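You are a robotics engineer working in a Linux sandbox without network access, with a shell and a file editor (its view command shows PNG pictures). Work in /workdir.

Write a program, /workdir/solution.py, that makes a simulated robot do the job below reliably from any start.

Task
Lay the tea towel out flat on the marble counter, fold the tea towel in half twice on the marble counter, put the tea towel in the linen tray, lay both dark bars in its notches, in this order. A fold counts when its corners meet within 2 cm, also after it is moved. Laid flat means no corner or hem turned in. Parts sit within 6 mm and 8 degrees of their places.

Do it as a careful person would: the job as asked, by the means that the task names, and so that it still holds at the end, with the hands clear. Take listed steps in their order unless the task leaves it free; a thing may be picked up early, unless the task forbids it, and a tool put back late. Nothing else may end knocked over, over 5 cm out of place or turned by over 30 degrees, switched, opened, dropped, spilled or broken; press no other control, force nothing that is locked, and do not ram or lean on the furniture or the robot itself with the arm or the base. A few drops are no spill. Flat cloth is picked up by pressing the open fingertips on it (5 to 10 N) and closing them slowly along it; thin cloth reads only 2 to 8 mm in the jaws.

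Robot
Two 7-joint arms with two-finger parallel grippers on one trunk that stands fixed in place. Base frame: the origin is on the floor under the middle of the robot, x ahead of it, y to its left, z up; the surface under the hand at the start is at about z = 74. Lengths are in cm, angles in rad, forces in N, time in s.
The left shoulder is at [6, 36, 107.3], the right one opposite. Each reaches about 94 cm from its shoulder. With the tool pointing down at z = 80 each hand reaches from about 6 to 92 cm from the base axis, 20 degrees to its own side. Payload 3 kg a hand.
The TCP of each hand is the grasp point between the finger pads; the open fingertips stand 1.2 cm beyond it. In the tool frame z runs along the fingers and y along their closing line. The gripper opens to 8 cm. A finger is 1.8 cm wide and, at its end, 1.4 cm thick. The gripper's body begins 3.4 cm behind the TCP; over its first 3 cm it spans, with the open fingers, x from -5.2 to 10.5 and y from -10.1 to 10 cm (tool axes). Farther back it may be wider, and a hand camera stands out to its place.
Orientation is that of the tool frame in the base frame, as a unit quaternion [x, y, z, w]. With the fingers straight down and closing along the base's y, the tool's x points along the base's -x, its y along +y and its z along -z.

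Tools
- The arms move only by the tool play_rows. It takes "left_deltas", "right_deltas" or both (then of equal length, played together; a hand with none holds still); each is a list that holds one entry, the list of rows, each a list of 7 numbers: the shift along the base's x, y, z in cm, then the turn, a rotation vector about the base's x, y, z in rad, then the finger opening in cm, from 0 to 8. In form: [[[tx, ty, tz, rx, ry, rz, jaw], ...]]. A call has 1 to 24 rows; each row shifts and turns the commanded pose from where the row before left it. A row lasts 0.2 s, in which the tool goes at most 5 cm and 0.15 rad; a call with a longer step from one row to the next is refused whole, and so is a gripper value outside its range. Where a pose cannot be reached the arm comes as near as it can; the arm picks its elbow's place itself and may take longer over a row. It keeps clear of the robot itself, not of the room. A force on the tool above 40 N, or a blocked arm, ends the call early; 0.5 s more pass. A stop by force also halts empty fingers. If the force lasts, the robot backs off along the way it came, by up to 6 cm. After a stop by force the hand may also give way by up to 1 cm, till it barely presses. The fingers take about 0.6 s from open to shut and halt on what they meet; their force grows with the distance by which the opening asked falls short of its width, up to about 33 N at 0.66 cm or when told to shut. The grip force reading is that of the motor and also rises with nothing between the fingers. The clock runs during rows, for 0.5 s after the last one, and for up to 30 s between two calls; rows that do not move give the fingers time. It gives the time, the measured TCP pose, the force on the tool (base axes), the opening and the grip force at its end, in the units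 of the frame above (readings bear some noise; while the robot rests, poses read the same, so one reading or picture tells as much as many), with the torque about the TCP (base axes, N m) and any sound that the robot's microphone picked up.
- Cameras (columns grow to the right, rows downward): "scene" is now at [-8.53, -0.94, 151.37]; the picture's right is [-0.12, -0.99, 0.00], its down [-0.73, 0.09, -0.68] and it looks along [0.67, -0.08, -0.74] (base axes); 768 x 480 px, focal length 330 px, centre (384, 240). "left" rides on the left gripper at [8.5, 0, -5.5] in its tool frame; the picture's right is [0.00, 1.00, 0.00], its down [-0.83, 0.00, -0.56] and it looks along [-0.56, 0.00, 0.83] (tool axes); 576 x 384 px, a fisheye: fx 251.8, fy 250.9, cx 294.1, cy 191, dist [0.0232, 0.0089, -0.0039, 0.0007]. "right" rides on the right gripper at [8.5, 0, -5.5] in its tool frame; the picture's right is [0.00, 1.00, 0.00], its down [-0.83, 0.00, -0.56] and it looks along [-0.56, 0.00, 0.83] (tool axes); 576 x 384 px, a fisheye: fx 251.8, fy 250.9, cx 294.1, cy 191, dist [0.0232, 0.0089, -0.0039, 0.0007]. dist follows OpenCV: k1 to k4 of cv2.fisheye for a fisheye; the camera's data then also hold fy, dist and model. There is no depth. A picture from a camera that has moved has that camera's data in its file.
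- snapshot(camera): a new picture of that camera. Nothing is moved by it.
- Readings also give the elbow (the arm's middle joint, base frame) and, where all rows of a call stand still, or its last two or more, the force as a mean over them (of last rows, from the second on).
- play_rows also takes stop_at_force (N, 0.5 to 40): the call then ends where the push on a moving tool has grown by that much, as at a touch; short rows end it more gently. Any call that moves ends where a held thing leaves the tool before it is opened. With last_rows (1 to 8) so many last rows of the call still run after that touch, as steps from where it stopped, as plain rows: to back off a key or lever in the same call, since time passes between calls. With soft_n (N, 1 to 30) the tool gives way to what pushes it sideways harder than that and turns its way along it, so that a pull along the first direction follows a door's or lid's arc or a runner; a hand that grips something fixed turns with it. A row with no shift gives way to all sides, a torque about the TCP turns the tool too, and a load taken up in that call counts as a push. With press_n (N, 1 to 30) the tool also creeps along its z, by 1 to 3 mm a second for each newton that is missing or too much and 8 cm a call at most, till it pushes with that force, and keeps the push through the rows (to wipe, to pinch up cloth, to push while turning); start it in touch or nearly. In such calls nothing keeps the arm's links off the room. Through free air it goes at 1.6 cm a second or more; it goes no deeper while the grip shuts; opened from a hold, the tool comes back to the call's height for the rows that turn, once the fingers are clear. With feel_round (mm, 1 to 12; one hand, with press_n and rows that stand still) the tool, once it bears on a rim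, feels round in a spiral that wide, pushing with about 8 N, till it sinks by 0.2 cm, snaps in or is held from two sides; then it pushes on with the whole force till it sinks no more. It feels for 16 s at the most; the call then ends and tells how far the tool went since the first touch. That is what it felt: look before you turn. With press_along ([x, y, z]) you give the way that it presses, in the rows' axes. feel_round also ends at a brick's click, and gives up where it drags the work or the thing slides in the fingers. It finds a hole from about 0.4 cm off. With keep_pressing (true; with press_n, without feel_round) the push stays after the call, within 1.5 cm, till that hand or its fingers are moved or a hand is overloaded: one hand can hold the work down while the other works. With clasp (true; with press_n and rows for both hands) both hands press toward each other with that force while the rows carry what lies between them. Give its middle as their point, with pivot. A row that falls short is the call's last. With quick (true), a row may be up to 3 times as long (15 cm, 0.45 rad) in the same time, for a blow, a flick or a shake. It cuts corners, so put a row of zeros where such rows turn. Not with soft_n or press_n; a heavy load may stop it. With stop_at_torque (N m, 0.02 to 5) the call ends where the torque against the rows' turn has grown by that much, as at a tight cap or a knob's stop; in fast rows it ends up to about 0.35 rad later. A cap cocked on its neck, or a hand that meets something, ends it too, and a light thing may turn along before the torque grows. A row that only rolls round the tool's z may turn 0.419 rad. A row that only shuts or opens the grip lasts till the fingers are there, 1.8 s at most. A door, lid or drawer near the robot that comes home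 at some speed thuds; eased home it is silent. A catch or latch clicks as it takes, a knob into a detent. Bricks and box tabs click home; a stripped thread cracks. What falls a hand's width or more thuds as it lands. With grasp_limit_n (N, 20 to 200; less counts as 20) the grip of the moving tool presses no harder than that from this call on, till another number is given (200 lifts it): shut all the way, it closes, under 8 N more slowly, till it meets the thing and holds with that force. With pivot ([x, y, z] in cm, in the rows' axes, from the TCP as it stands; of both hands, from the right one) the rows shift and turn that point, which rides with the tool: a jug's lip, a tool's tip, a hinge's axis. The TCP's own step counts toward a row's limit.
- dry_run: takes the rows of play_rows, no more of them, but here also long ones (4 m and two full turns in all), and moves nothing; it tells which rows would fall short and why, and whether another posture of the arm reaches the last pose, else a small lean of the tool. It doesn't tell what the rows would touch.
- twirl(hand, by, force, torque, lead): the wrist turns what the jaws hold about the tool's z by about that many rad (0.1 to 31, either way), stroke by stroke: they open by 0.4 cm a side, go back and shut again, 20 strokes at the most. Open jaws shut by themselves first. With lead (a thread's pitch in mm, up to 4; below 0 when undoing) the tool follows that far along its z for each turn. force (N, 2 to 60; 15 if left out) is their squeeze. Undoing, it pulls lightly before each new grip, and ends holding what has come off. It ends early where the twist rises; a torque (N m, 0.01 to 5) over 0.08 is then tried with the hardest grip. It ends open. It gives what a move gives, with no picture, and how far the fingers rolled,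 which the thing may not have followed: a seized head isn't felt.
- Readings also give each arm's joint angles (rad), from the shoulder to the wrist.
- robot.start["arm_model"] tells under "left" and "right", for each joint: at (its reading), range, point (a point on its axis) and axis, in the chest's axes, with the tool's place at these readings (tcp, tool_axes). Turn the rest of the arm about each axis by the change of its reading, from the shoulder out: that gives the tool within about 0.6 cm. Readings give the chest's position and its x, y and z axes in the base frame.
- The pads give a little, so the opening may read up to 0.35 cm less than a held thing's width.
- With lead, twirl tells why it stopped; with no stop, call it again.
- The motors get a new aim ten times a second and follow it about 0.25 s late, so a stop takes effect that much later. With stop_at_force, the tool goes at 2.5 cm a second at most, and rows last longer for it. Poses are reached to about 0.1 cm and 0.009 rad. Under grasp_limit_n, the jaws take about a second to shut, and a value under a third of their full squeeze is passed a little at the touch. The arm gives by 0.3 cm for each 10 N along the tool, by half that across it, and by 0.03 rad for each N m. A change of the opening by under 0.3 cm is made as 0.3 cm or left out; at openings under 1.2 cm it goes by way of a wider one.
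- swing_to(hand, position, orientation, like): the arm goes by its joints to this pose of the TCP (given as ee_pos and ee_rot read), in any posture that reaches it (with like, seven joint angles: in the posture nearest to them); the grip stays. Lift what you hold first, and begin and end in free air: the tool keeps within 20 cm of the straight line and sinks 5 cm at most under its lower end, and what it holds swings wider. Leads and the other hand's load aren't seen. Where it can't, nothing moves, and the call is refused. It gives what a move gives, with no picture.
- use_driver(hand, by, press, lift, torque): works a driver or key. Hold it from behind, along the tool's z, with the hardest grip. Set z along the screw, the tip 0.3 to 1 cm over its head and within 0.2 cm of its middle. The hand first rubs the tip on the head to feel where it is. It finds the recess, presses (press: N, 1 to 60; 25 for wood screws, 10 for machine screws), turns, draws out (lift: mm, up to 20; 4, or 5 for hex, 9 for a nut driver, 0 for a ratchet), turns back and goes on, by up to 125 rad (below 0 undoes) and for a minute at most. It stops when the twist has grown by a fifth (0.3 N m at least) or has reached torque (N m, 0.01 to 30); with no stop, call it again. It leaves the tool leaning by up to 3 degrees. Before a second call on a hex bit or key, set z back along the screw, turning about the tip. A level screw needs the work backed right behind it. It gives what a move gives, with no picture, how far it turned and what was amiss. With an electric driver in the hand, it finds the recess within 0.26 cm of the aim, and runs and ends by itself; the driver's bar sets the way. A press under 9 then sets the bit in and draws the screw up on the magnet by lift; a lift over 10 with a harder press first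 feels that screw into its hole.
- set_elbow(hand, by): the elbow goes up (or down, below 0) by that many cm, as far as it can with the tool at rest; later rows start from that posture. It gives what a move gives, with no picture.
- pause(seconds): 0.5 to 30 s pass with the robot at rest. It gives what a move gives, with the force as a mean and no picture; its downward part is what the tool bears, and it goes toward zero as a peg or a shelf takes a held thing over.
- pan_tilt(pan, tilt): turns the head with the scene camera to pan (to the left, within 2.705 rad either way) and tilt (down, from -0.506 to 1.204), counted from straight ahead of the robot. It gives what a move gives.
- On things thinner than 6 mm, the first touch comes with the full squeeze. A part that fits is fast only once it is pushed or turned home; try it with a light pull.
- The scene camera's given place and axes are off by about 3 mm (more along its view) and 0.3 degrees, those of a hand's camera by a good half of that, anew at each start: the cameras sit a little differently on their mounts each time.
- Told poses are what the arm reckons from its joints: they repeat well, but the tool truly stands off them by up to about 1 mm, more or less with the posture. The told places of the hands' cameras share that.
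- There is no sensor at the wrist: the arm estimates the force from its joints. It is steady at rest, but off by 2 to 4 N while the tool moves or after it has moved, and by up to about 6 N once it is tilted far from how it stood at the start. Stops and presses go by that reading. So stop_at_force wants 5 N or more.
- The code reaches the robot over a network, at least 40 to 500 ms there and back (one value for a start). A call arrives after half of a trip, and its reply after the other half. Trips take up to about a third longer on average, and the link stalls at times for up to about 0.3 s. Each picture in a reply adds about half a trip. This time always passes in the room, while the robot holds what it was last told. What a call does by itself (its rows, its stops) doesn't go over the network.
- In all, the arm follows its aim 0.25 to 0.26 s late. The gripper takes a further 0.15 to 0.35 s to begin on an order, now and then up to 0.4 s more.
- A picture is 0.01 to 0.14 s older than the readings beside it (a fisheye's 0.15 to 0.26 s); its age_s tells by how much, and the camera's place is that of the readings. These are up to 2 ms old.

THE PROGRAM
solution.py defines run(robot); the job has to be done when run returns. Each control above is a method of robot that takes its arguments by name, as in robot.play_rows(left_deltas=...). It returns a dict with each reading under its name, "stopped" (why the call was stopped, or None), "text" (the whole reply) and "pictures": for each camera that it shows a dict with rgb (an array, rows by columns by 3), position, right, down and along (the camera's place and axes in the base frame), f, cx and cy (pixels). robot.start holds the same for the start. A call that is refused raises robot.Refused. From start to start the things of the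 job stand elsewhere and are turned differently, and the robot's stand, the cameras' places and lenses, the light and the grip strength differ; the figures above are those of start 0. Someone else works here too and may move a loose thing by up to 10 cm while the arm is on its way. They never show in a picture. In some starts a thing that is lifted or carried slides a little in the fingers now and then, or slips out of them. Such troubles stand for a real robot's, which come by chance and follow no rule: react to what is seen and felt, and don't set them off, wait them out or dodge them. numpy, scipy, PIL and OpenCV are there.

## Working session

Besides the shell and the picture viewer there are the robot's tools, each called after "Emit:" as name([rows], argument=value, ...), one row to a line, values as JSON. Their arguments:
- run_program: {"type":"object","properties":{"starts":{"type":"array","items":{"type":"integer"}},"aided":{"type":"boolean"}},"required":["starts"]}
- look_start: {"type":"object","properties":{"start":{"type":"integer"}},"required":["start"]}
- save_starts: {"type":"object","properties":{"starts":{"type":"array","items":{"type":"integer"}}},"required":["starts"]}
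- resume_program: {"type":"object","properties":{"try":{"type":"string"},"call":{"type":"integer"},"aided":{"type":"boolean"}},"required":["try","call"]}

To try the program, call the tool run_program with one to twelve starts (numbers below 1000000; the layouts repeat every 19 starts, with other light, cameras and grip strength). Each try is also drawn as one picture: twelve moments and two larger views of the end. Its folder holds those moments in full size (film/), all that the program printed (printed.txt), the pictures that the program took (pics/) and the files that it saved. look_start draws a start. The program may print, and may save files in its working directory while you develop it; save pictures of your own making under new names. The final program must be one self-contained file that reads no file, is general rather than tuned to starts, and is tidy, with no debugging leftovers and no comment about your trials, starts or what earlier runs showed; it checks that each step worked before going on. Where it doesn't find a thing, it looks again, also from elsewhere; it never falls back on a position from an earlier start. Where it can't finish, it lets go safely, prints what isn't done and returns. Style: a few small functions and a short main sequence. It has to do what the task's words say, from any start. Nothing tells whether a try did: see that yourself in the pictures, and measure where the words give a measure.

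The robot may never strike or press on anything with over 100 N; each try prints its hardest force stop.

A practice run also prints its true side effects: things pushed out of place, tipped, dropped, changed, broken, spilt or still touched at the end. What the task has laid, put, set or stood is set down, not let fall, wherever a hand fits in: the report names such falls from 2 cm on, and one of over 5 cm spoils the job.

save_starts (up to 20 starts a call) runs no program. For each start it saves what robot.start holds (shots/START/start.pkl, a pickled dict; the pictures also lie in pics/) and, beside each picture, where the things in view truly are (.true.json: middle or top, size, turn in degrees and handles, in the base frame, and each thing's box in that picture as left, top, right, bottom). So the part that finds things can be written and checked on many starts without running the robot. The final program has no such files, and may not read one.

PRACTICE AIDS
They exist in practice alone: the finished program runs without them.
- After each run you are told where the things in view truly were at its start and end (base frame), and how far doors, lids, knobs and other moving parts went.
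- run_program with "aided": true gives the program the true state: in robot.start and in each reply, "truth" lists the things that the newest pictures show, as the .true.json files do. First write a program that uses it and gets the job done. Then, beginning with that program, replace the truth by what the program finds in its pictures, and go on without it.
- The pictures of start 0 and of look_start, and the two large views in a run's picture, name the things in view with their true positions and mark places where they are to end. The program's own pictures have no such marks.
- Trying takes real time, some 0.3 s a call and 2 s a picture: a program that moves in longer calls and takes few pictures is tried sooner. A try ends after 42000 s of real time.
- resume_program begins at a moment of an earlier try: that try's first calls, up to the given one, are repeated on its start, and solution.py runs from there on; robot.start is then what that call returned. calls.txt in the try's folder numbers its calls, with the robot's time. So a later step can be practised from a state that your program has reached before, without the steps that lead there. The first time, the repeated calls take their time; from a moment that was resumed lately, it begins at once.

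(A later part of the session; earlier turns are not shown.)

```bash
cd /workdir; ls runs | tail -5; cat runs/077_start277/log.txt | cut -c1-220 | tail -40; cat dev/t1.py
```

```text
076_start289
076_start290
076_start291
076_start293
077_start277
1 [0]  left
      T [[45.1,-15.7,74.8],[44.6,-14.6,74.3],[44.4,-14.7,74.1],[44.2,-14.0,75.3]] 0.26 76.4
      B [44.5,-38.0,74.8,82.0,0.0] [49.6,-50.7,74.8,-90.0,0.0]
      Y [68.5,-52.0,76.3,-90.0]
2 [186] see_pack>view>move L[52.2,-3.0,98.7] F[2,-1,-1] o1.52 Jl[1.0,0.3,-0.3,2.0,0.1,0.9,0.6]
3 [0] see_pack>view>see_cloth>look left
   in_order [[44.4,-15.6],[62.4,-14.6],[62.4,7.6],[44.4,7.6]] sides [18.0,22.2,18.0,23.2]
   fit_pack std 0.035 flaw 0.09
   pack [-0.0,1.3] [-0.7,-0.2]
4 [190] tighten>stroke>move L[47.4,5.1,88.0] F[1,0,-1] o0.0 R[47.4,-11.8,88.0] F[1,-1,1] o0.0 Jl[0.7,0.2,-0.1,2.4,0.5,0.4,-1.3] Jr[0.2,0.1,0.3,2.5,0.4,0.4,-1.4]
5 [191] tighten>stroke>touch_down>move L[47.4,5.2,80.4] F[1,-2,0] o0.0 R[47.4,-11.9,80.5] F[1,-1,1] o0.0 Jl[0.7,0.4,0.0,2.4,0.6,0.3,-1.4] Jr[0.2,0.3,0.3,2.5,0.4,0.2,-1.5]
6 [193] tighten>stroke>touch_down>feel L[47.3,5.0,76.9] F[1,0,-1] o0.0 R[47.4,-11.8,76.8] F[1,0,1] o0.0 Jl[0.6,0.5,0.1,2.3,0.6,0.2,-1.5] Jr[0.2,0.5,0.3,2.5,0.4,0.1,-1.5]
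      T [[45.1,-15.7,74.8],[44.6,-14.6,74.3],[44.4,-14.7,74.1],[44.2,-14.0,75.3]] 0.26 76.1
7 [195] tighten>stroke>press L[47.4,4.8,75.8] F[1,2,5] o0.0 R[47.7,-13.3,76.3] F[1,0,0] o0.0 Jl[0.6,0.5,0.1,2.3,0.6,0.2,-1.5] Jr[0.2,0.5,0.3,2.5,0.4,0.1,-1.5]
      T [[45.1,-15.7,74.5],[44.5,-14.6,74.3],[44.4,-14.7,74.1],[44.1,-14.0,75.0]] 0.26 76.1
8 [197] tighten>stroke>rise>move L[47.4,4.8,87.8] F[1,0,-1] o0.0 R[47.7,-13.4,88.0] F[0,-1,0] o0.0 Jl[1.0,0.2,-0.3,2.3,0.1,0.6,-1.0] Jr[0.6,0.1,-0.1,2.5,0.0,0.5,-1.1]
      T [[45.0,-15.6,74.8],[44.5,-14.5,74.3],[44.4,-14.6,74.1],[44.1,-13.9,75.3]] 0.26 76.4
9 [200] move R[50.3,-36.0,104.0] F[0,-1,1] o0.0 Jr[0.3,-0.3,-0.3,2.5,-0.1,1.0,0.1]
10 [203] see_pack>view>move L[52.3,-3.0,98.7] F[-1,0,0] o1.5 Jl[1.2,0.3,-0.5,2.0,0.2,0.9,0.6]
11 [0] see_pack>view>see_cloth>look left
   in_order [[44.2,-15.5],[62.1,-14.7],[62.4,7.3],[44.5,7.8]] sides [18.0,22.0,17.9,23.4]
   fit_pack std 0.035 flaw 0.11
   pack [0.0,1.3] [-0.6,-0.2]
def tighten(arms, quad):
    inward = lengthwise(quad)
    aside = -ASIDE * left_of(inward)
    hold = pose(quad[3] + aside - 2.5 * inward, TOUCH + 0.6, heading(-inward), 0, 12)
    pull = [pose(quad[0] + aside + on * inward - off * left_of(inward), TOUCH + 0.6, heading(inward), 0, 12) for on, off in PULL]
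    arms.stroke(FORCE, WIDTH, left=[hold] * len(pull), right=pull)
def trial(robot):
    arms = Arms(robot); site = Site(*SITES[START])
    arms.white["left"] = marble_white(robot.snapshot(camera="left")["pictures"]["left"]["rgb"])
    for k in range(N + 1):
        cloth, quad = see_pack(arms, site, "left", (site.front + 12, site.lane - 11), way(90))
        fit_pack(cloth, quad)
        if k < N:
            tighten(arms, quad)
            arms.move(right=[parked(site, "right")])
ASIDE, PULL, FORCE, WIDTH, N = 3, ((3.8, 0), (2.2, 0.3)), 5, 0, 1
```

```bash
cd /workdir; cat src/p0_head.py src/p3_move.py
```

```text
"""Spread a tea towel, fold it twice, put it in the linen tray and lay two bars across it.

Lengths are in cm and angles in degrees, in the robot's base frame.
"""
from collections import namedtuple
from contextlib import suppress
from itertools import product, takewhile

import cv2
import numpy as np
from scipy import ndimage
from scipy.optimize import least_squares, minimize
from scipy.spatial.transform import Rotation

TOP = 74.0                      # height of the counter
TOUCH = 75.4                    # TCP height with the fingertips on cloth
LONG, SHORT = 45.0, 35.0        # the towel's sides
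STRIPE = 1.765                  # width of its stripes
PUSH = 10                       # N with which the fingertips bear on cloth
CLEAR = 0.10                    # the worst misfit of a corner that lies open
INSET = 1.7                     # a corner is pinched this far along its hem
SPAN = 41.2                     # between the hands when they hold a long hem taut
SKEW = 0.7                      # of the spread towel, with which its layers come out even
OVERHANG = 4.0                  # of the folded towel's corner, to take it by its faces
DIAGONAL = 38                   # angle between its diagonal and its long sides
TRAY = (28.0, 22.8)             # outer size of the tray
RIM, END_WALL = 78.6, 77.3      # heights of its notched walls and of its end walls
NOTCH, NOTCH_FLOOR = 6.0, 77.3  # how far the notches lie from its middle, and their height
BAR = (24.4, 1.6)               # length and thickness of a bar
GRIP_HEIGHT = 1.5               # of the TCP over a held bar's underside
TRIES, ROUNDS = 8, 14           # fresh starts with the towel, and rounds of looking and acting in a step
PATIENCE = 3000                 # seconds after which the towel is given up
NEAREST = 38.0                  # the hands rise freely only this far from the trunk
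CRAMPED = 40.0                  # and pinch well only this far from their shoulders
HANDS = ("left", "right")
SHOULDER = {"left": np.array([6, 36, 107.3]), "right": np.array([6, -36, 107.3])}
MID_YAW = {"left": -65, "right": 35}    # the middle of each wrist's turning range
POSTURE = [0, 0, 0, 2.3, 0, 1, 0]       # joint angles with the elbow up
DOWN = Rotation.from_quat([0, 1, 0, 0])


class Trouble(Exception):
    """A step did not work out."""


def unit(v):
    return np.asarray(v, float) / np.linalg.norm(v)


def way(angle):
    return np.array([np.cos(np.radians(angle)), np.sin(np.radians(angle))])


def heading(v):
    return np.degrees(np.arctan2(v[1], v[0]))


def left_of(v):
    return np.array([-v[1], v[0]])


# ---------------------------------------------------------------- moving

def pose(at, z, yaw, lean=0.0, pitch=0.0):
    """A hand's pose: it faces the heading yaw; its fingers point down, but to the right by lean and ahead by pitch."""
    return np.array([at[0], at[1], z, yaw, lean, pitch], float)


def raised(spot, z):
    return pose(spot, z, *spot[3:])


def reach(hand, at):
    return np.linalg.norm(at[:2] - SHOULDER[hand][:2])


def wrist_turn(hand, yaw):
    """The heading as it lies within the hand's turning range."""
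    return (yaw - MID_YAW[hand] + 180) % 360 - 180 + MID_YAW[hand]


Edge = namedtuple("Edge", "at along inward dip", defaults=[0.0])


def over(hand, edge, z):
    """The pose over a point of an edge, with the jaws across it and tilted down outside it by its dip."""
    return pose(edge.at, z, wrist_turn(hand, heading(edge.along)), -edge.dip * left_of(edge.along) @ edge.inward)


def orientation(hand, spot):
    """The tool's orientation for a pose, tipped outward where the arm is too short for it and inward where cramped."""
    out, angles = spot[:3] - SHOULDER[hand], np.arange(-40, 80) * 0.015
    turn = Rotation.from_euler("xyz", [-spot[4], -spot[5], spot[3]], degrees=True) * DOWN
    tips = Rotation.from_rotvec(np.outer(angles, unit([out[1], -out[0], 0]))) * turn
    fingers = tips.apply([0, 0, 1])
    wrist = out - 20.7 * fingers
    along = (wrist * fingers).sum(1)
    stretch = np.hypot(along, np.linalg.norm(wrist - along[:, None] * fingers, axis=1) - 8.8)
    strain = np.abs(stretch - np.clip(stretch, 27, 70))
    return tips[int(np.argmin(strain + 0.5 * np.abs(angles)))]


class Arms:
    """Both arms and the cameras."""

    def __init__(self, robot):
        self.robot, self.state = robot, dict(robot.start)
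        self.jaw = {hand: self.opening(hand) * (self.opening(hand) > 2) for hand in HANDS}
        self.white = {}

    def at(self, hand):
        return np.array(self.state[hand + "_ee_pos"], float)

    def turn(self, hand):
        return Rotation.from_quat(self.state[hand + "_ee_rot"])

    def here(self, hand, z=None):
        """The upright pose nearest to the hand's, at height z if that is given."""
        q = (self.turn(hand) * DOWN.inv()).as_quat()
        yaw = wrist_turn(hand, np.degrees(2 * np.arctan2(q[2], q[3])))
        return pose(self.at(hand), z or self.at(hand)[2], yaw)

    def aloft(self, hand, z):
        """The upright pose over the hand, at height z or more."""
        x, y, height, yaw = self.here(hand)[:4]
        return pose((max(x, NEAREST), y), max(z, height), yaw)

    def opening(self, hand):
        return min(self.state[hand + "_opening"], 8.0)

    def holds(self, hand):
        return self.jaw[hand] == 0 and self.opening(hand) > 0.08

    def play(self, rows, **options):
        """Play rows for one or both hands and tell whether they were cut short."""
        for first in range(0, max(map(len, rows.values()), default=0), 24):
            deltas = {hand + "_deltas": [np.asarray(r[first:first + 24], float).tolist()] for hand, r in rows.items()}
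            try:
                self.state.update(self.robot.play_rows(**deltas, **options))
            except self.robot.Refused as refusal:
                raise Trouble(f"a move was refused: {refusal}") from refusal
            if self.state["stopped"]:
                return True
        return False

    def leg(self, hand, start, turn, end, count):
        """The rows that take a hand from a pose, held at the given turn, to another."""
        extra = (turn * orientation(hand, start).inv()).as_rotvec()
        turns = Rotation.concatenate([Rotation.from_rotvec(extra * (1 - s)) * orientation(hand, start + (end - start) * s)
                                      for s in np.linspace(0, 1, count + 1)])
        shift = np.tile((end - start)[:3] / count, (count, 1))
        return np.c_[shift, (turns[1:] * turns[:-1].inv()).as_rotvec(), np.full(count, self.jaw[hand])]

    def rows(self, paths, step):
        """The rows that take the hands through their lists of poses together."""
        rows, starts = {hand: [] for hand in paths}, {hand: (self.here(hand), self.turn(hand)) for hand in paths}
        for ends in zip(*paths.values()):
            count, excess = 1, 2
            while excess > 1 and count < 200:
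                legs = {hand: self.leg(hand, *starts[hand], end, count) for hand, end in zip(paths, ends)}
                excess = max(np.linalg.norm(leg[:, :6].reshape(-1, 2, 3) / [[step], [0.145]], axis=2).max()
                             for leg in legs.values())
                count = int(np.ceil(count * excess))
            for hand, end in zip(paths, ends):
                rows[hand] += list(legs[hand])
                starts[hand] = end, orientation(hand, end)
        return rows

    def move(self, step=4.8, **paths):
        """Move the hands through their lists of poses, by at most step in a row."""
        if self.play(self.rows(paths, step)):
            raise Trouble(self.state["stopped"].split(";")[0])
        for hand, path in paths.items():
            if np.linalg.norm(self.at(hand) - path[-1][:3]) > 1.5:
                raise Trouble(f"the {hand} hand did not get where it was sent")

    def feel(self, force, **paths):
        """Move slowly and tell whether a push of that force ended the move."""
        return self.play(self.rows(paths, 0.5), stop_at_force=force)

    def shift(self, **ways):
        """Shift the hands as they are turned."""
        count = 1 + int(max(map(np.linalg.norm, ways.values())) / 2.5)
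        self.play({hand: [[*np.divide(by, count), 0, 0, 0, self.jaw[hand]]] * count for hand, by in ways.items()})

    def grip(self, width, *hands):
        self.jaw.update(dict.fromkeys(hands, width))
        self.shift(**dict.fromkeys(hands, (0, 0, 0)))

    def press(self, force, **steps):
        """Bear down on what lies under the fingertips, then go on through rows while pressing.

        The push is lighter near the shoulder, where the arm is stiff and a sliding fingertip judders.
        """
        if min(reach(hand, self.at(hand)) for hand in steps) < CRAMPED - 3:
            force = min(force, 6)
        steps = {hand: [[0] * 6 + [self.jaw[hand]]] * 4 + rows for hand, rows in steps.items()}
        for first in range(0, max(map(len, steps.values())), 24):
            self.play({hand: rows[first:first + 24] for hand, rows in steps.items()}, press_n=force)

    def touch_down(self, **spots):
        """Bring the hands to just over their poses, or to whatever the fingertips meet first."""
        self.move(**{hand: [raised(spot, max(self.at(hand)[2] - 4, 80.5)), raised(spot, 80.5)] for hand, spot in spots.items()})
        self.feel(10, **{hand: [raised(spot, spot[2] + 0.8)] for hand, spot in spots.items()})

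    def pinch(self, width, **edges):
        """Press the open fingertips on the cloth and close them along it, farther in if they catch nothing.

        One finger sweeps an edge inward against the other. Where an edge has no inward, both close alike.
        """
        widths, step = np.linspace(width, 1.4, round((width - 1.4) / 0.6) + 1, retstep=True)
        for beyond, dip in ((2, 0), (1.3, 2), (-0.3, 0)):
            self.jaw.update(dict.fromkeys(edges, width))
            self.touch_down(**{hand: over(hand, Edge(at + (width / 2 - beyond) * inward, along, inward, max(dip, least)), TOUCH)
                               for hand, (at, along, inward, least) in edges.items()})
            self.press(PUSH, **{hand: [[*edge.inward * -step / 2, 0, 0, 0, 0, w] for w in widths[1:]]
                                for hand, edge in edges.items()})
            self.grip(0, *edges)
            edges = {hand: edge for hand, edge in edges.items() if not self.holds(hand)}
            if not edges:
                return
        raise Trouble("the pinch caught no cloth")

    def rise(self, *hands, z=88):
        self.move(**{hand: [self.here(hand, max(81.5, self.at(hand)[2])), self.aloft(hand, z)] for hand in hands})

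    def release(self, width, *hands):
        self.grip(width, *hands)
        self.rise(*hands)

    def stroke(self, force, width, **paths):
        """Press the fingertips on something at the first of some poses and slide it through the others."""
        self.jaw.update(dict.fromkeys(paths, width))
        self.move(**{hand: [raised(path[0], 88)] for hand, path in paths.items()})
        self.touch_down(**{hand: path[0] for hand, path in paths.items()})
        self.press(force, **self.rows({hand: [raised(spot, self.at(hand)[2]) for spot in path[1:]]
                                       for hand, path in paths.items()}, 0.6))
        self.rise(*paths)

    def untwist(self, hand):
        """Bring an arm whose joints have wandered back to its plain posture, with the hand where it is."""
        if abs(self.state[hand + "_joint angles"][2]) > 0.8:
            with suppress(self.robot.Refused):
                self.state.update(self.robot.swing_to(hand=hand, position=self.at(hand).tolist(), like=POSTURE,
                                                      orientation=self.turn(hand).as_quat().tolist()))

    def attempts(self, count):
        """Count attempts for as long as there is time for them."""
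        return takewhile(lambda _: self.state["t"] < PATIENCE, range(count))

    def rest(self, seconds):
        self.state.update(self.robot.pause(seconds=seconds))

    def look(self, camera):
        pic = self.robot.snapshot(camera=camera)["pictures"][camera]
        if camera not in self.white:
            self.white[camera] = marble_white(pic["rgb"])
        return balanced(pic, self.white[camera])
```

```bash
cd /workdir; cat src/p5_fold.py src/p6_bars.py
```

```text
# ---------------------------------------------------------------- folding

def see_pack(arms, site, hand, at, inward, z=TOP + 0.7):
    """A plan of the twice folded towel and its corners, as seen looking inward from its short open end."""
    cloth = view(arms, site, hand, at, z + 24, z)
    return cloth, check_size(in_order(outline(cloth, site.front + 0.9), inward), SHORT / 2, LONG / 2, 2.5)


def fold_once(arms, site, sheet):
    """Lift the towel by the middles of its short hems and lay it down doubled, with its open side to the robot.

    Its hems come up over the counter's edge, which keeps their corners from turning under.
    """
    edges = {}
    for hand, side in zip(HANDS, (1, -1)):
        at, behind = sheet.at([side * (LONG / 2 - 2.5)] * 2, np.array([0, 4]) + 0.25 * side)
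        edges[hand] = Edge(at, -side * left_of(unit(behind - at)), np.zeros(2))
    arms.jaw.update(left=4.8, right=4.8)
    arms.move(**{hand: [over(hand, edge, 92)] for hand, edge in edges.items()})
    arms.pinch(4.8, **edges)
    left, right = arms.at("left"), arms.at("right")
    span, edge, x = np.linalg.norm(left - right), site.front, site.front + 20.5
    arms.move(step=3, **abreast(site.lane, span, ((left[0] + right[0]) / 2, 94), (edge - 4, 94)))
    arms.rest(1)
    arms.move(step=2.5, **abreast(site.lane, span, (edge - 4, 89.5), (edge + 3, 89.5), (edge + 10, 87, 10),
                                  (x - 6, 81, 25), (x - 3.5, 77.7, 25), (x, 77.6, 25)))


def fold_again(arms, site):
    """Let go of the fold's right end and swing its left end round on to it."""
    left, right = arms.at("left")[:2], arms.at("right")[:2]
    middle, half = (left + right) / 2, np.linalg.norm(left - right) / 2
    arms.release(6, "right")
    arms.move(right=[parked(site, "right")])
    arc = ((0, 0.975, 5, 10), (25, 0.9, 8, 2), (60, 0.85, 10, 0), (110, 0.85, 10, -4), (140, 0.9, 8, -14),
           (160, 0.965, 5.5, -21), (179, 1.015, 3.8, -25))
    arms.move(step=2.5, left=[pose(middle + share * half * way(90 + turn), TOP + height, turn - 90, lean)
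                              for turn, share, height, lean in arc])
    arms.release(6, "left")


def brush(arms, quad):
    """Brush a wave out of the top layer, from the fold toward the open corner, without bearing on it."""
    inward = lengthwise(quad)
    at = lambda way_on, z: pose(quad[3] - 4.5 * left_of(inward) - way_on * inward, z, heading(-inward))
    arms.jaw["left"] = 4
    arms.move(left=[at(4, 82)])
    arms.move(step=1, left=[at(4, TOP + 2.1), at(LONG / 2 + 2, TOP + 2.1)])
    arms.rise("left")


def check_folded(arms, site):
    """Make sure that the top layer covers the others evenly, and give the folded towel's corners."""
    for _ in range(3):
        cloth, quad = see_pack(arms, site, "left", (site.front + 12, site.lane - 11), way(90))
        top = fit_pack(cloth, quad)
        if top.misfit < 0.05 and np.linalg.norm(top.at(LONG / 2, SHORT / 2) - quad[0]) < 1.7:
            return quad
        brush(arms, quad)
    raise Trouble("the corners do not meet")


# ---------------------------------------------------------------- into the tray

def see_tray(arms, site, looks=0):
    """The tray's pose and the picture that shows it, from other places after many looks."""
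    arms.jaw["right"] = 8
    for x, y in np.roll([(11, -86), (11, -78), (11, -94), (20, -86)], -max(looks - 4, 0), 0):
        arms.move(right=[pose((site.front + x, site.left + y), 106, 0)])
        pic = arms.look("right")
        for tray in find_boxes(pic, site, TRAY_BOX):
            return tray, pic
    raise Trouble("the tray does not show")


def slide_to_edge(arms, site, quad):
    """Turn and slide the folded towel till its four corners stand out over the counter's edge; give their y."""
    goal = np.array([site.front - OVERHANG - 0.3, site.lane - 9])
    for slack in (0.6, 0.6, 0.7, 0.9):
        corner, inward = quad[0], unit(quad[2] - quad[0])
        turn = heading(inward) / 2
        if abs(corner[0] - site.front + OVERHANG) < slack and abs(turn) < 7 * slack:
            return corner[1]
        arms.stroke(8, 8, left=(pose(corner + 12 * inward, TOUCH, turn), pose(goal + 12 * way(0), TOUCH, -turn)))
        _, quad = see_pack(arms, site, "left", goal + 14 * way(0), way(DIAGONAL))
    raise Trouble("the towel does not slide to the edge")


def scoop_pose(site, y, back, down, width):
    """The pose with the lower fingertip so far back and down from the counter's edge, and the upper one over the cloth.

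    The hand lies as flat as the trunk lets it.
    """
    lean = np.clip(3.5 * (site.front - max(back, 1.9) - 18), 25, 65)
    fingers, upward = way(lean - 90), way(lean)
    tip = np.array([site.front - back, TOP - min(down, max(width * upward[1] - 2.1, 0.3))])
    x, z = tip - 1.2 * fingers + width / 2 * upward
    return pose((x, y), z, 90, lean)


def take_corners(arms, site, y):
    """Scoop the overhanging corners up with the lower finger, grip them by their faces and lift the towel."""
    scoop = np.array([(1.0, 4.4, 8), (1.1, 3.4, 7), (1.5, 2.3, 6), (1.9, 1.3, 5), (1.9, 0.5, 4),
                      (1.2, 0.3, 3.4), (0.6, 0.2, 2.8), (0.6, 0, 2), (0.6, -0.1, 1.4)])
    entry, path = scoop_pose(site, y, 4.5, 4.4, 8), [scoop_pose(site, y, *row) for row in scoop]
    at = lambda x, z, lean: pose((site.front + x, y), z, 90, lean)
    arms.jaw["right"] = 8
    arms.move(left=[parked(site, "left")] * 2, right=[at(8, 94, 0), raised(entry, 82)])
    arms.move(step=2, right=[entry, path[0]])
    arms.play({"right": np.c_[np.diff(path, axis=0)[:, :3], np.zeros((len(path) - 1, 3)), scoop[1:, 2]]})
    arms.grip(0, "right")
    if arms.opening("right") < 0.37:
        arms.grip(4, "right")
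        arms.move(step=2, right=[raised(entry, 82)])
        raise Trouble("the grip missed the corners")
    arms.move(step=2.5, right=[at(0, 81, path[0][4] - 10), at(5, 93, 20), at(14, 104, 0)])


def put_in_tray(arms, site, pack):
    """Lift the folded towel by its corners and lay it down along its diagonal, into a near corner of the tray."""
    y = slide_to_edge(arms, site, pack)
    tray, _ = see_tray(arms, site)
    take_corners(arms, site, y)
    toward = tray.angle - DIAGONAL
    at = lambda ahead, aside, z, lean=0: pose(tray.at + ahead * way(toward) + aside * way(toward + 90), z, toward + 90, lean)
    arms.move(step=3, right=[at(15.5, 0, 105.5)])
    arms.rest(1)
    arms.move(step=2, right=[at(15, 0, 102), at(15, 0, 99), at(11.5, -1.5, 93), at(3.5, -3.5, 86), at(-3.5, -2.5, 82, 15)])
    arms.feel(10, right=[at(-9, -0.5, 79.4, 20)])
    arms.release(4, "right")


def check_stowed(arms, site):
    """Make sure that the towel lies neatly folded in the tray."""
    tray, _ = see_tray(arms, site)
    cloth, quad = see_pack(arms, site, "right", tray.at - (2, 0), way(tray.angle), TOP + 1.5)
    if np.linalg.norm(quad.mean(0) - tray.at) > 3.5 or fit_pack(cloth, quad).misfit > 0.09:
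        raise Trouble("the towel does not lie neatly in the tray")


def stow_towel(arms, site):
    """Spread the towel, fold it twice and put it in the tray, starting over where a step goes wrong."""
    for _ in arms.attempts(TRIES):
        try:
            fold_once(arms, site, spread(arms, site))
            fold_again(arms, site)
            put_in_tray(arms, site, check_folded(arms, site))
            return check_stowed(arms, site)
        except Trouble as trouble:
            print("Starting over with the towel:", trouble)
            put_down(arms, site)
    raise Trouble("the towel is not folded and in the tray, and no bar is laid")


# ---------------------------------------------------------------- the bars

def over_bar(bar, z):
    return pose(bar.at, z, bar.angle)


def take_bar(arms, bar, bottom):
    """Look at a bar again from close by, grip it by its middle and lift it; give where it lay."""
    arms.jaw["right"] = 3.1
    if bottom == TOP:
        arms.move(right=[pose(bar.at + 4 * way(bar.angle - 90), 88, bar.angle - 90)])
        bar = fit_box(arms.look("right"), bar_box(bottom), bar)
        if not bar:
            raise Trouble("the bar is no longer where it was")
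    spot = over_bar(bar, bottom + GRIP_HEIGHT)
    arms.move(right=[raised(spot, 86), raised(spot, max(79.5, spot[2] + 3))])
    if arms.feel(10, right=[spot]) and arms.at("right")[2] > spot[2] + 0.6:
        raise Trouble("something is in the fingers' way")
    arms.grip(0, "right")
    if abs(arms.opening("right") - BAR[1]) > 0.4:
        raise Trouble("the grip missed the bar")
    arms.move(step=2.5, right=[raised(spot, spot[2] + 6)])
    return bar


def seat_bar(arms, line):
    """Lower the held bar into a pair of notches, feeling for them where it comes down on the rim."""
    seated, clear = NOTCH_FLOOR + GRIP_HEIGHT, RIM + GRIP_HEIGHT + 1.2
    wiggle = [[*way(line.angle + 90) * 0.15 * x, 0, 0, 0, 0.02 * turn, 0]
              for x, turn in ((1, 0), (-2, 0), (1, 0), (0, 1), (0, -1), (0, -1), (0, 1))]
    for miss in (0, 0.35, -0.35, 0.7, -0.7, 0):
        spot = over_bar(line._replace(at=line.at + miss * way(line.angle - 90)), clear)
        height = max(clear, arms.at("right")[2])
        arms.move(step=3, right=[arms.here("right", height), raised(spot, height), spot])
        if not arms.feel(6, right=[raised(spot, seated - 0.8)]):
            break
        if arms.at("right")[2] > seated + 0.35:
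            arms.press(5, right=wiggle)
        if arms.at("right")[2] < seated + 0.35:
            return
    raise Trouble("the bar does not find the notches")


def move_bar(arms, bar, bottom, line):
    """Bring a bar into a pair of notches, or else set it back down."""
    try:
        bar = take_bar(arms, bar, bottom)
        seat_bar(arms, line)
    except Trouble as trouble:
        print("Laying a bar again:", trouble)
        if arms.holds("right"):
            with suppress(Trouble):
                arms.move(step=3, right=[arms.here("right", 82), over_bar(bar, 82)])
                arms.feel(6, right=[over_bar(bar, bottom + GRIP_HEIGHT - 0.5)])
    arms.release(3.1, "right")


def fetch_bar(arms, site, pic, tray, line):
    """Bring a bar that lies in no notch toward the given ones: one that fell into the tray, or the nearest loose one."""
    filled = [notches for notches in notch_lines(tray) if bar_lies_in(pic, notches)]
    loose = [bar for bar in find_boxes(pic, site, bar_box(TOP)) if outside(bar.at, tray, TRAY) > 0
             and all(abs((bar.at - notches.at) @ way(tray.angle)) > 5 for notches in filled)]
    for bar in find_boxes(pic, site, bar_box(NOTCH_FLOOR)) if len(filled + loose) < 2 else []:
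        if outside(bar.at, tray, TRAY) < 0 and all(np.linalg.norm(bar.at - notches.at) > 3 for notches in filled):
            return move_bar(arms, bar, NOTCH_FLOOR - 0.3, line)
    if not loose:
        raise Trouble("a bar does not show")
    bar, *others = sorted(loose, key=lambda bar: bar.at[0])
    if outside(bar.at, tray, TRAY) < 3.9 or any(outside(bar.at, other, BAR) < 3 for other in others):
        return arms.stroke(5, 8, right=[pose(bar.at + (0, y), TOUCH + BAR[1], bar.angle - 90) for y in (0, 19)])
    return move_bar(arms, bar, TOP, line)


def sits_well(arms, line):
    """Look at a bar in its notches from close by, and shift it if it is off their middle."""
    arms.move(right=[pose(line.at + 3 * way(line.angle - 90), 90, line.angle - 90)])
    shift = bar_shift(arms.look("right"), line)
    if abs(shift) > 1.3:
        shift *= 0.65  # one end has sunk into the tray, which makes the shift look larger
    if abs(shift) > 0.45:
        move_bar(arms, line._replace(at=line.at + shift * way(line.angle)), NOTCH_FLOOR, line)
    return abs(shift) <= 0.45


def lay_bars(arms, site):
    """Lay a bar in each pair of notches, looking after each one."""
    for done in range(2 * ROUNDS):
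        tray, pic = see_tray(arms, site, done)
        empty = [line for line in notch_lines(tray) if not bar_lies_in(pic, line)]
        try:
            if empty:
                fetch_bar(arms, site, pic, tray, empty[0])
            elif all(sits_well(arms, line) for line in notch_lines(tray)):
                return
        except Trouble as trouble:
            print("Looking at the bars again:", trouble)
    raise Trouble("the bars are not both in their notches")


def run(robot):
    arms = Arms(robot)
    try:
        site = survey(arms)
        stow_towel(arms, site)
        lay_bars(arms, site)
        print("The towel lies folded in the tray, under both bars.")
    except Trouble as trouble:
        print("Not done:", trouble)
        with suppress(Trouble):
            arms.release(4, *HANDS)
```

```bash
cd /workdir; cat dev/build.sh; dev/build.sh final; wc -l solution.py; python3 -c "import ast;ast.parse(open('solution.py').read())"; python3 -m pyflakes solution.py 2>&1 | head; grep -n "truth\|open(" solution.py; cat src/p4_towel.py
```

```text
#!/bin/bash
# build.sh [experiment]  -> solution.py ; "final" leaves the wrapper out
cd /workdir
if [ "$1" = final ]; then cat src/p*.py > solution.py; else cat src/p*.py dev/spy.py ${1:+dev/$1.py} > solution.py; fi
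python -m py_compile solution.py && wc -l solution.py
1294 solution.py
1294 solution.py
python3.13: No module named pyflakes


# ---------------------------------------------------------------- finding the way about

Site = namedtuple("Site", "front left back lane")


def first_sight(arms):
    for tilt in (0.85, 0.7, 1.0, 0.85):
        counter = find_counter(arms.look("scene"))
        if counter:
            return counter
        arms.robot.pan_tilt(pan=0, tilt=tilt)
    raise Trouble("the marble counter does not show")


def look_with_both(arms, x, y, z):
    arms.move(left=[pose((x, y + 22), z, 0)], right=[pose((x, y - 22), z, 0)])
    arms.rest(0.5)
    return [arms.look(hand) for hand in HANDS]


def survey(arms):
    """The marble's edges, how far back it is free, and the y of the middle of the towel's place."""
    rough = first_sight(arms)
    fronts = [seen.front for seen in map(find_counter, look_with_both(arms, rough.front + 11, rough.left - 50, 107))
              if seen and abs(seen.front - rough.front - 1.5) < 2.5]
    counter = Counter(max(fronts, default=rough.front + 1.5) + 0.25, rough.left)
    card = find_card(look_with_both(arms, counter.front + 23, counter.left - 46, 116), counter)
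    lane = np.clip(counter.left - 34, 8, 21)
    back = min([counter.front + 45] + [x for x, y in card if y > lane - 24])
    return Site(*counter, max(back, counter.front + 30), lane)


def parked(site, hand):
    return pose((site.front + 10, site.lane + {"left": 26, "right": -44}[hand]), 104, 0)


def see_cloth(arms, site, hand, z=TOP + 0.1):
    cloth = Cloth(arms.look(hand), site, z)
    if cloth.mask.sum() < 60 * cloth.res ** 2:
        raise Trouble("the towel does not show")
    return cloth


def view(arms, site, hand, at, height, z=TOP + 0.1):
    """The towel at the level z, as one hand's camera sees it from over a place."""
    arms.jaw[hand] = 1.5
    arms.move(**{hand: [pose((max(at[0], NEAREST), at[1]), height, 0)]})
    return see_cloth(arms, site, hand, z)


def overview(arms, site):
    """The towel as seen from over its place, or else from over the tray."""
    arms.move(right=[parked(site, "right")])
    with suppress(Trouble):
        cloth = view(arms, site, "left", (site.front + 12, site.lane + 2), 107)
        if cloth.points(cloth.mask)[:, 1].mean() > site.lane - 28:
            return cloth
    arms.move(left=[parked(site, "left")])
    return view(arms, site, "right", (site.front + 12, site.lane - 44), 107)


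def abreast(y, span, *points):
    """Paths for both hands, facing each other, through points (x, z) or (x, z, tilt of the fingers toward the robot)."""
    return {hand: [pose((x, y + side * span / 2), z, -90 * side, side * sum(tilt)) for x, z, *tilt in points]
            for hand, side in zip(HANDS, (1, -1))}


def put_down(arms, site):
    """Lower what cloth the hands hold on to the counter, and take them clear."""
    apart = arms.at("left") - arms.at("right")
    if np.linalg.norm(apart) < 22:
        arms.grip(4, "left")
        arms.shift(left=[*14 * unit(apart[:2]), 3])
    laden = {hand: arms.aloft(hand, 88) for hand in HANDS
             if arms.holds(hand) and (arms.at(hand)[2] > 86 or arms.at(hand)[0] < site.front)}
    idle = [hand for hand in HANDS if hand not in laden]
    if idle:
        with suppress(Trouble):
            arms.release(4, *idle)
            arms.move(**{hand: [parked(site, hand)] for hand in idle})
    if laden:
        shift = site.lane - np.mean([start[1] for start in laden.values()])
        with suppress(Trouble):
            arms.move(step=3, **{hand: [start] + [pose((site.front + 14, start[1] + shift), z, start[3]) for z in (start[2], 81)]
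                                 for hand, start in laden.items()})
        with suppress(Trouble):
            arms.release(4, *laden)


# ---------------------------------------------------------------- spreading the towel

def long_edge(corner):
    """The point of the long hem that is pinched to hold a corner."""
    across = left_of(corner.long)
    return Edge(corner.at + INSET * corner.long, corner.long, across * np.sign(across @ corner.short))


def handed(corner, hand):
    """The corner with that hem taken as its long one which the hand would hold at the front of the flat towel."""
    if (left_of(corner.long) @ corner.short > 0) == (hand == "left"):
        return corner
    return corner._replace(long=corner.short, short=corner.long)


def can_pinch(site, hand, corner):
    spot = over(hand, long_edge(handed(corner, hand)), TOUCH)
    return (reach(hand, spot) < 80 and abs(spot[3] - MID_YAW[hand]) < 155
            and site.front - 1.5 < spot[0] < site.back - 9)


def draw_in(arms, site, hand, corner):
    """Slide a corner inward if it lies too near the shoulder, or so near the counter's edge that a finger would miss the top."""
    edge = long_edge(corner)
    lack = site.front + 0.3 - (edge.at - 2 * edge.inward)[0]
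    slide = (lack + 1.5) * way(0) * (lack > 0)
    while reach(hand, edge.at + slide) < CRAMPED:
        slide += 2 * way(-50 * np.sign(SHOULDER[hand][1]))
    if slide.any():
        x, y = corner.at + 5 * unit(corner.long + corner.short)
        at = np.array([max(x, site.front + 2), y])
        arms.stroke(PUSH, 0, **{hand: (pose(at, TOUCH, 0), pose(at + slide, TOUCH, 0))})
    return corner._replace(at=corner.at + slide)


def pinch_corners(arms, site, **corners):
    """Hover over the corners and pinch them if they lie open in a close picture; tell whether they did."""
    corners = {hand: draw_in(arms, site, hand, handed(corner, hand)) for hand, corner in corners.items()}
    arms.jaw.update(dict.fromkeys(corners, 6))
    arms.move(**{hand: [over(hand, long_edge(corner), z) for z in (max(arms.at(hand)[2] - 8, 88), 87)]
                 for hand, corner in corners.items()})
    edges = {}
    for hand, corner in corners.items():
        again = [handed(c, hand) for c in find_corners(Cloth(arms.look(hand), site), CLEAR)]
        again = [c for c in again if np.linalg.norm(c.at - corner.at) < 4 and c.long @ corner.long > 0.7]
        if not again:
            return False
        edges[hand] = long_edge(again[0])
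    arms.pinch(4.8, **edges)
    return True


def pinch_tip(arms, hand, cloth, outward):
    """Pinch the part of the towel that stands out farthest in a direction."""
    along = way(MID_YAW[hand] + (heading(outward) - MID_YAW[hand]) % 180 - 90)
    edge = Edge(tip_of(cloth, outward)[0], along, -outward)
    arms.move(**{hand: [over(hand, edge, max(arms.at(hand)[2] - 8, 92))]})
    arms.pinch(5.4, **{hand: edge})


def pinch_flap(arms, site, cloth):
    """Pinch one of the narrowest tips of the towel's outline with the left hand."""
    tips = [(outward, *tip_of(cloth, outward)) for outward in map(way, range(0, 360, 15))]
    tips = [(area * np.random.uniform(1, 1.5), outward) for outward, (x, y), area in tips
            if site.front + 1 - 2 * outward[0] < x < site.back - 9 and site.lane - 24 < y < site.left - 3]
    if not tips:
        return fetch_towel(arms, site, cloth)
    pinch_tip(arms, "left", cloth, min(tips, key=lambda tip: tip[0])[1])


def fetch_towel(arms, site, cloth):
    """Pinch a towel that has strayed from its place anywhere, to bring it back."""
    points = cloth.points(~cloth.grown(~cloth.mask, 3) & (cloth.x > site.front + 1))
    if not len(points):
        raise Trouble("the towel is out of reach")
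    at = points[np.argmin(np.linalg.norm(points - points.mean(0) - np.random.normal(0, 2, 2), axis=1))]
    hand = "left" if at[1] > site.lane - 20 else "right"
    arms.move(**{other: [pose((max(at[0], NEAREST), at[1]), 100, 0) if other == hand else parked(site, other)] for other in HANDS})
    arms.pinch(6, **{hand: Edge(at, way(0), np.zeros(2))})
    arms.rise(hand, z=122)
    raise Trouble("the towel has to come back to its place")


def trail(arms, site, path):
    """Hang the towel from the left hand and draw it along the counter, so that its lowest corner trails behind.

    The path holds points (y, z), with y counted from where it ends. The towel hangs free at the second one.
    """
    x, end = site.front + 13, min(site.left - 4, site.lane + 28)
    spots = [pose((x, end + y), z, -90) for y, z in path]
    arms.move(left=[pose((x, arms.at("left")[1]), 104, arms.here("left")[3]), *spots[:2]], right=[parked(site, "right")] * 3)
    arms.rest(1)
    arms.move(step=3, left=spots[2:])


def pinch_tail(arms, site):
    """Trail the towel, lower down if it hangs short, and pinch its end with the right hand."""
    for path in (((-39, 138), (-54, 136), (-50, 132), (-21, 122), (0, 101)),
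                 ((-25, 118), (-40, 114), (-37, 107), (-18, 94), (0, 80))):
        trail(arms, site, path)
        head = arms.at("left")[1]
        for _ in range(3):
            cloth = view(arms, site, "right", (site.front + 11, head - 42), 102)
            if head - tip_of(cloth, way(-90))[0][1] < 22:
                break
            with suppress(Trouble):
                pinch_tip(arms, "right", cloth, way(-90))
                return arms.rise("right", z=82)
    raise Trouble("the towel does not trail")


def lay_diagonal(arms, site):
    """Stretch the towel, held by opposite corners, and lay it as a triangle whose free corners point at the robot."""
    y, span = min(site.lane + 29, site.left - 5) - 25, np.clip(np.linalg.norm(arms.at("left") - arms.at("right")), 27.5, 46)
    near, far = max(site.front - 3, NEAREST - 2), min(site.front + 30, site.back - 7)
    arms.move(**abreast(y, span, (site.front + 10, 108), (near, 106)))
    arms.feel(8, **abreast(y, 51, (near, 106)))
    span = arms.at("left")[1] - arms.at("right")[1] - 2
    arms.move(step=2.5, **abreast(y, span, (near, 100), (near + 7, 96), (far, 84)))
    arms.release(4, "right")


def pinch_mate(arms, site):
    """Pinch the triangle's free corner that shares a long hem with the one in the left hand, if it lies on top."""
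    held = arms.at("left")[:2]
    cloth = view(arms, site, "right", (site.front + 9, held[1] - 36), 101)
    for corner in (handed(c, "right") for c in find_corners(cloth, CLEAR)):
        hem = held - corner.at
        if (SHORT + 0.5 < np.linalg.norm(hem) < LONG + 1 and hem[0] > 7 and unit(hem) @ corner.long > 0.8
                and can_pinch(site, "right", corner) and lies_on_top(cloth, corner)):
            return pinch_corners(arms, site, right=corner)
    return False


def lay_flat(arms, site):
    """Hang the towel by its long hem and lay it down toward the robot."""
    arms.rise(*HANDS, z=84)
    arms.move(**abreast(site.lane, 35, (site.front + 14, 115)))
    arms.feel(10, **abreast(site.lane, SPAN, (site.front + 14, 115)))
    span = arms.at("left")[1] - arms.at("right")[1]
    if span < 38:
        raise Trouble("the hands hold no long hem")
    x = np.clip(site.back + 2.5, site.front + 37.5, site.front + 42)
    arms.move(step=3, **abreast(site.lane, span, (x, 113, -10), (x, 110.5, -10)))
    arms.rest(1.5)
    arms.move(step=3.5, **abreast(site.lane, span, (x - 8, 105.5, -10), (x - 33.5, 79.8),
                                  (min(x - 33.5, front_line(site) + 4), 79.8)))
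    arms.release(5, *HANDS)


def front_line(site):
    """The x at which the spread towel's near hem belongs: behind the counter's edge if there is room for that."""
    return np.clip(site.back - SHORT - 0.5, site.front - 2.5, max(site.front + 1.5, NEAREST - 2))


def slide_sheet(arms, site, points, x):
    """Press on the spread towel at two points and slide them till they lie abreast at x."""
    goals = np.c_[[x, x], site.lane + np.array([0.5, -0.5]) * np.linalg.norm(points[0] - points[1])]
    arms.stroke(PUSH, 8, **{hand: (pose(at, TOUCH, 0), pose(goal, TOUCH, 0)) for hand, at, goal in zip(HANDS, points, goals)})


def smooth(arms, site, sheet):
    """Slide the towel till its near hem hangs over the counter's edge and falls open, and draw it back."""
    x, hem = max(site.front + 2, NEAREST), site.front - 7
    slide_sheet(arms, site, sheet.at([14, -14], [x - hem - SHORT / 2] * 2), x)
    depth = min(30, site.back - 5 - front_line(site))
    slide_sheet(arms, site, np.array([(hem + depth, site.lane + y) for y in (14, -14)]), front_line(site) + depth)


def square_up(arms, site, sheet):
    """Slide the spread towel on to its place."""
    depth = 9 if sheet_corners(sheet)[:2, 0].mean() > front_line(site) + 2 else min(28, site.back - 6 - front_line(site))
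    slide_sheet(arms, site, sheet.at([14, -14], [depth - SHORT / 2] * 2), front_line(site) + depth + 0.5)


def unskew(arms, site, sheet, by):
    """Stretch the spread towel's shorter diagonal, so that its far hem goes so far to the left."""
    depth = min(SHORT - 4, site.back - 6 - sheet_corners(sheet)[:2, 0].mean())
    left, right = sheet.at([LONG / 2 - 4, 4 - LONG / 2], np.array([depth, 4])[::1 if by > 0 else -1] - SHORT / 2)
    pull = (0.5 + 0.5 * abs(by)) * unit(left - right)
    arms.stroke(PUSH, 0, left=(pose(left, TOUCH, 0), pose(left + pull, TOUCH, 0)),
                right=(pose(right, TOUCH, 0), pose(right - pull, TOUCH, 0)))


def spread_by_hem(arms, site, cloth, sheet):
    """Lay a nearly flat towel down anew by its two near corners, if they lie open."""
    corners = find_corners(cloth, CLEAR + 0.03)
    hem = {hand: c for hand, at in zip(HANDS, sheet_corners(sheet)) for c in corners
           if np.linalg.norm(c.at - at) < 2 and can_pinch(site, hand, c)}
    if len(hem) < 2 or not pinch_corners(arms, site, **hem):
        return False
    lay_flat(arms, site)
    return True


def spread_by_corner(arms, site, cloth):
    """From one corner, get the one opposite, then the other end of its long hem, and lay the towel down.

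    Where a corner does not show, the towel is left stretched out, which brings others to light.
    """
    corners = [c for c in find_corners(cloth, CLEAR + 0.02) if can_pinch(site, "left", c) and c.at[1] > site.lane - 20]
    corners.sort(key=lambda c: c.misfit + 0.02 * (handed(c, "left") is not c) + 0.002 * (c.at[0] - c.at[1]))
    arms.move(right=[arms.aloft("right", 95), parked(site, "right")])
    by_corner = any(pinch_corners(arms, site, left=corner) for corner in corners[:3])
    if not by_corner:
        pinch_flap(arms, site, overview(arms, site))
    pinch_tail(arms, site)
    lay_diagonal(arms, site)
    if by_corner and pinch_mate(arms, site):
        lay_flat(arms, site)
    else:
        arms.release(4, "left")


def in_place(site, sheet):
    near = sheet_corners(sheet)[:2]
    behind = near[:, 0] - front_line(site)
    return -1.8 < behind.min() and behind.max() < 7 and np.ptp(behind) < 5 and abs(near[:, 1].mean() - site.lane) < 6


def spread(arms, site):
    """Lay the towel out flat, and give how it lies."""
    remedies = 0
    for done in arms.attempts(ROUNDS):
        cloth, sheet = overview(arms, site), None
        for hand in HANDS:
            arms.untwist(hand)
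        with suppress(Trouble):
            sheet = fit_sheet(cloth, site)
        uneven = sheet and unevenness(sheet) > 1 + min(0.08 * done, 0.5)
        try:
            if not sheet or sheet.misfit > 0.11 or (uneven and remedies > 2):
                remedies = 0
                spread_by_corner(arms, site, cloth)
            elif uneven:
                remedies += 1
                if remedies % 2 or not spread_by_hem(arms, site, cloth, sheet):
                    smooth(arms, site, sheet)
            elif not in_place(site, sheet):
                square_up(arms, site, sheet)
            elif abs(skew(sheet) - SKEW) > 0.5 + 0.05 * done:
                unskew(arms, site, sheet, SKEW - skew(sheet))
            else:
                return sheet
        except Trouble as trouble:
            print("Spreading the towel again:", trouble)
            put_down(arms, site)
    raise Trouble("the towel is not laid flat")
```

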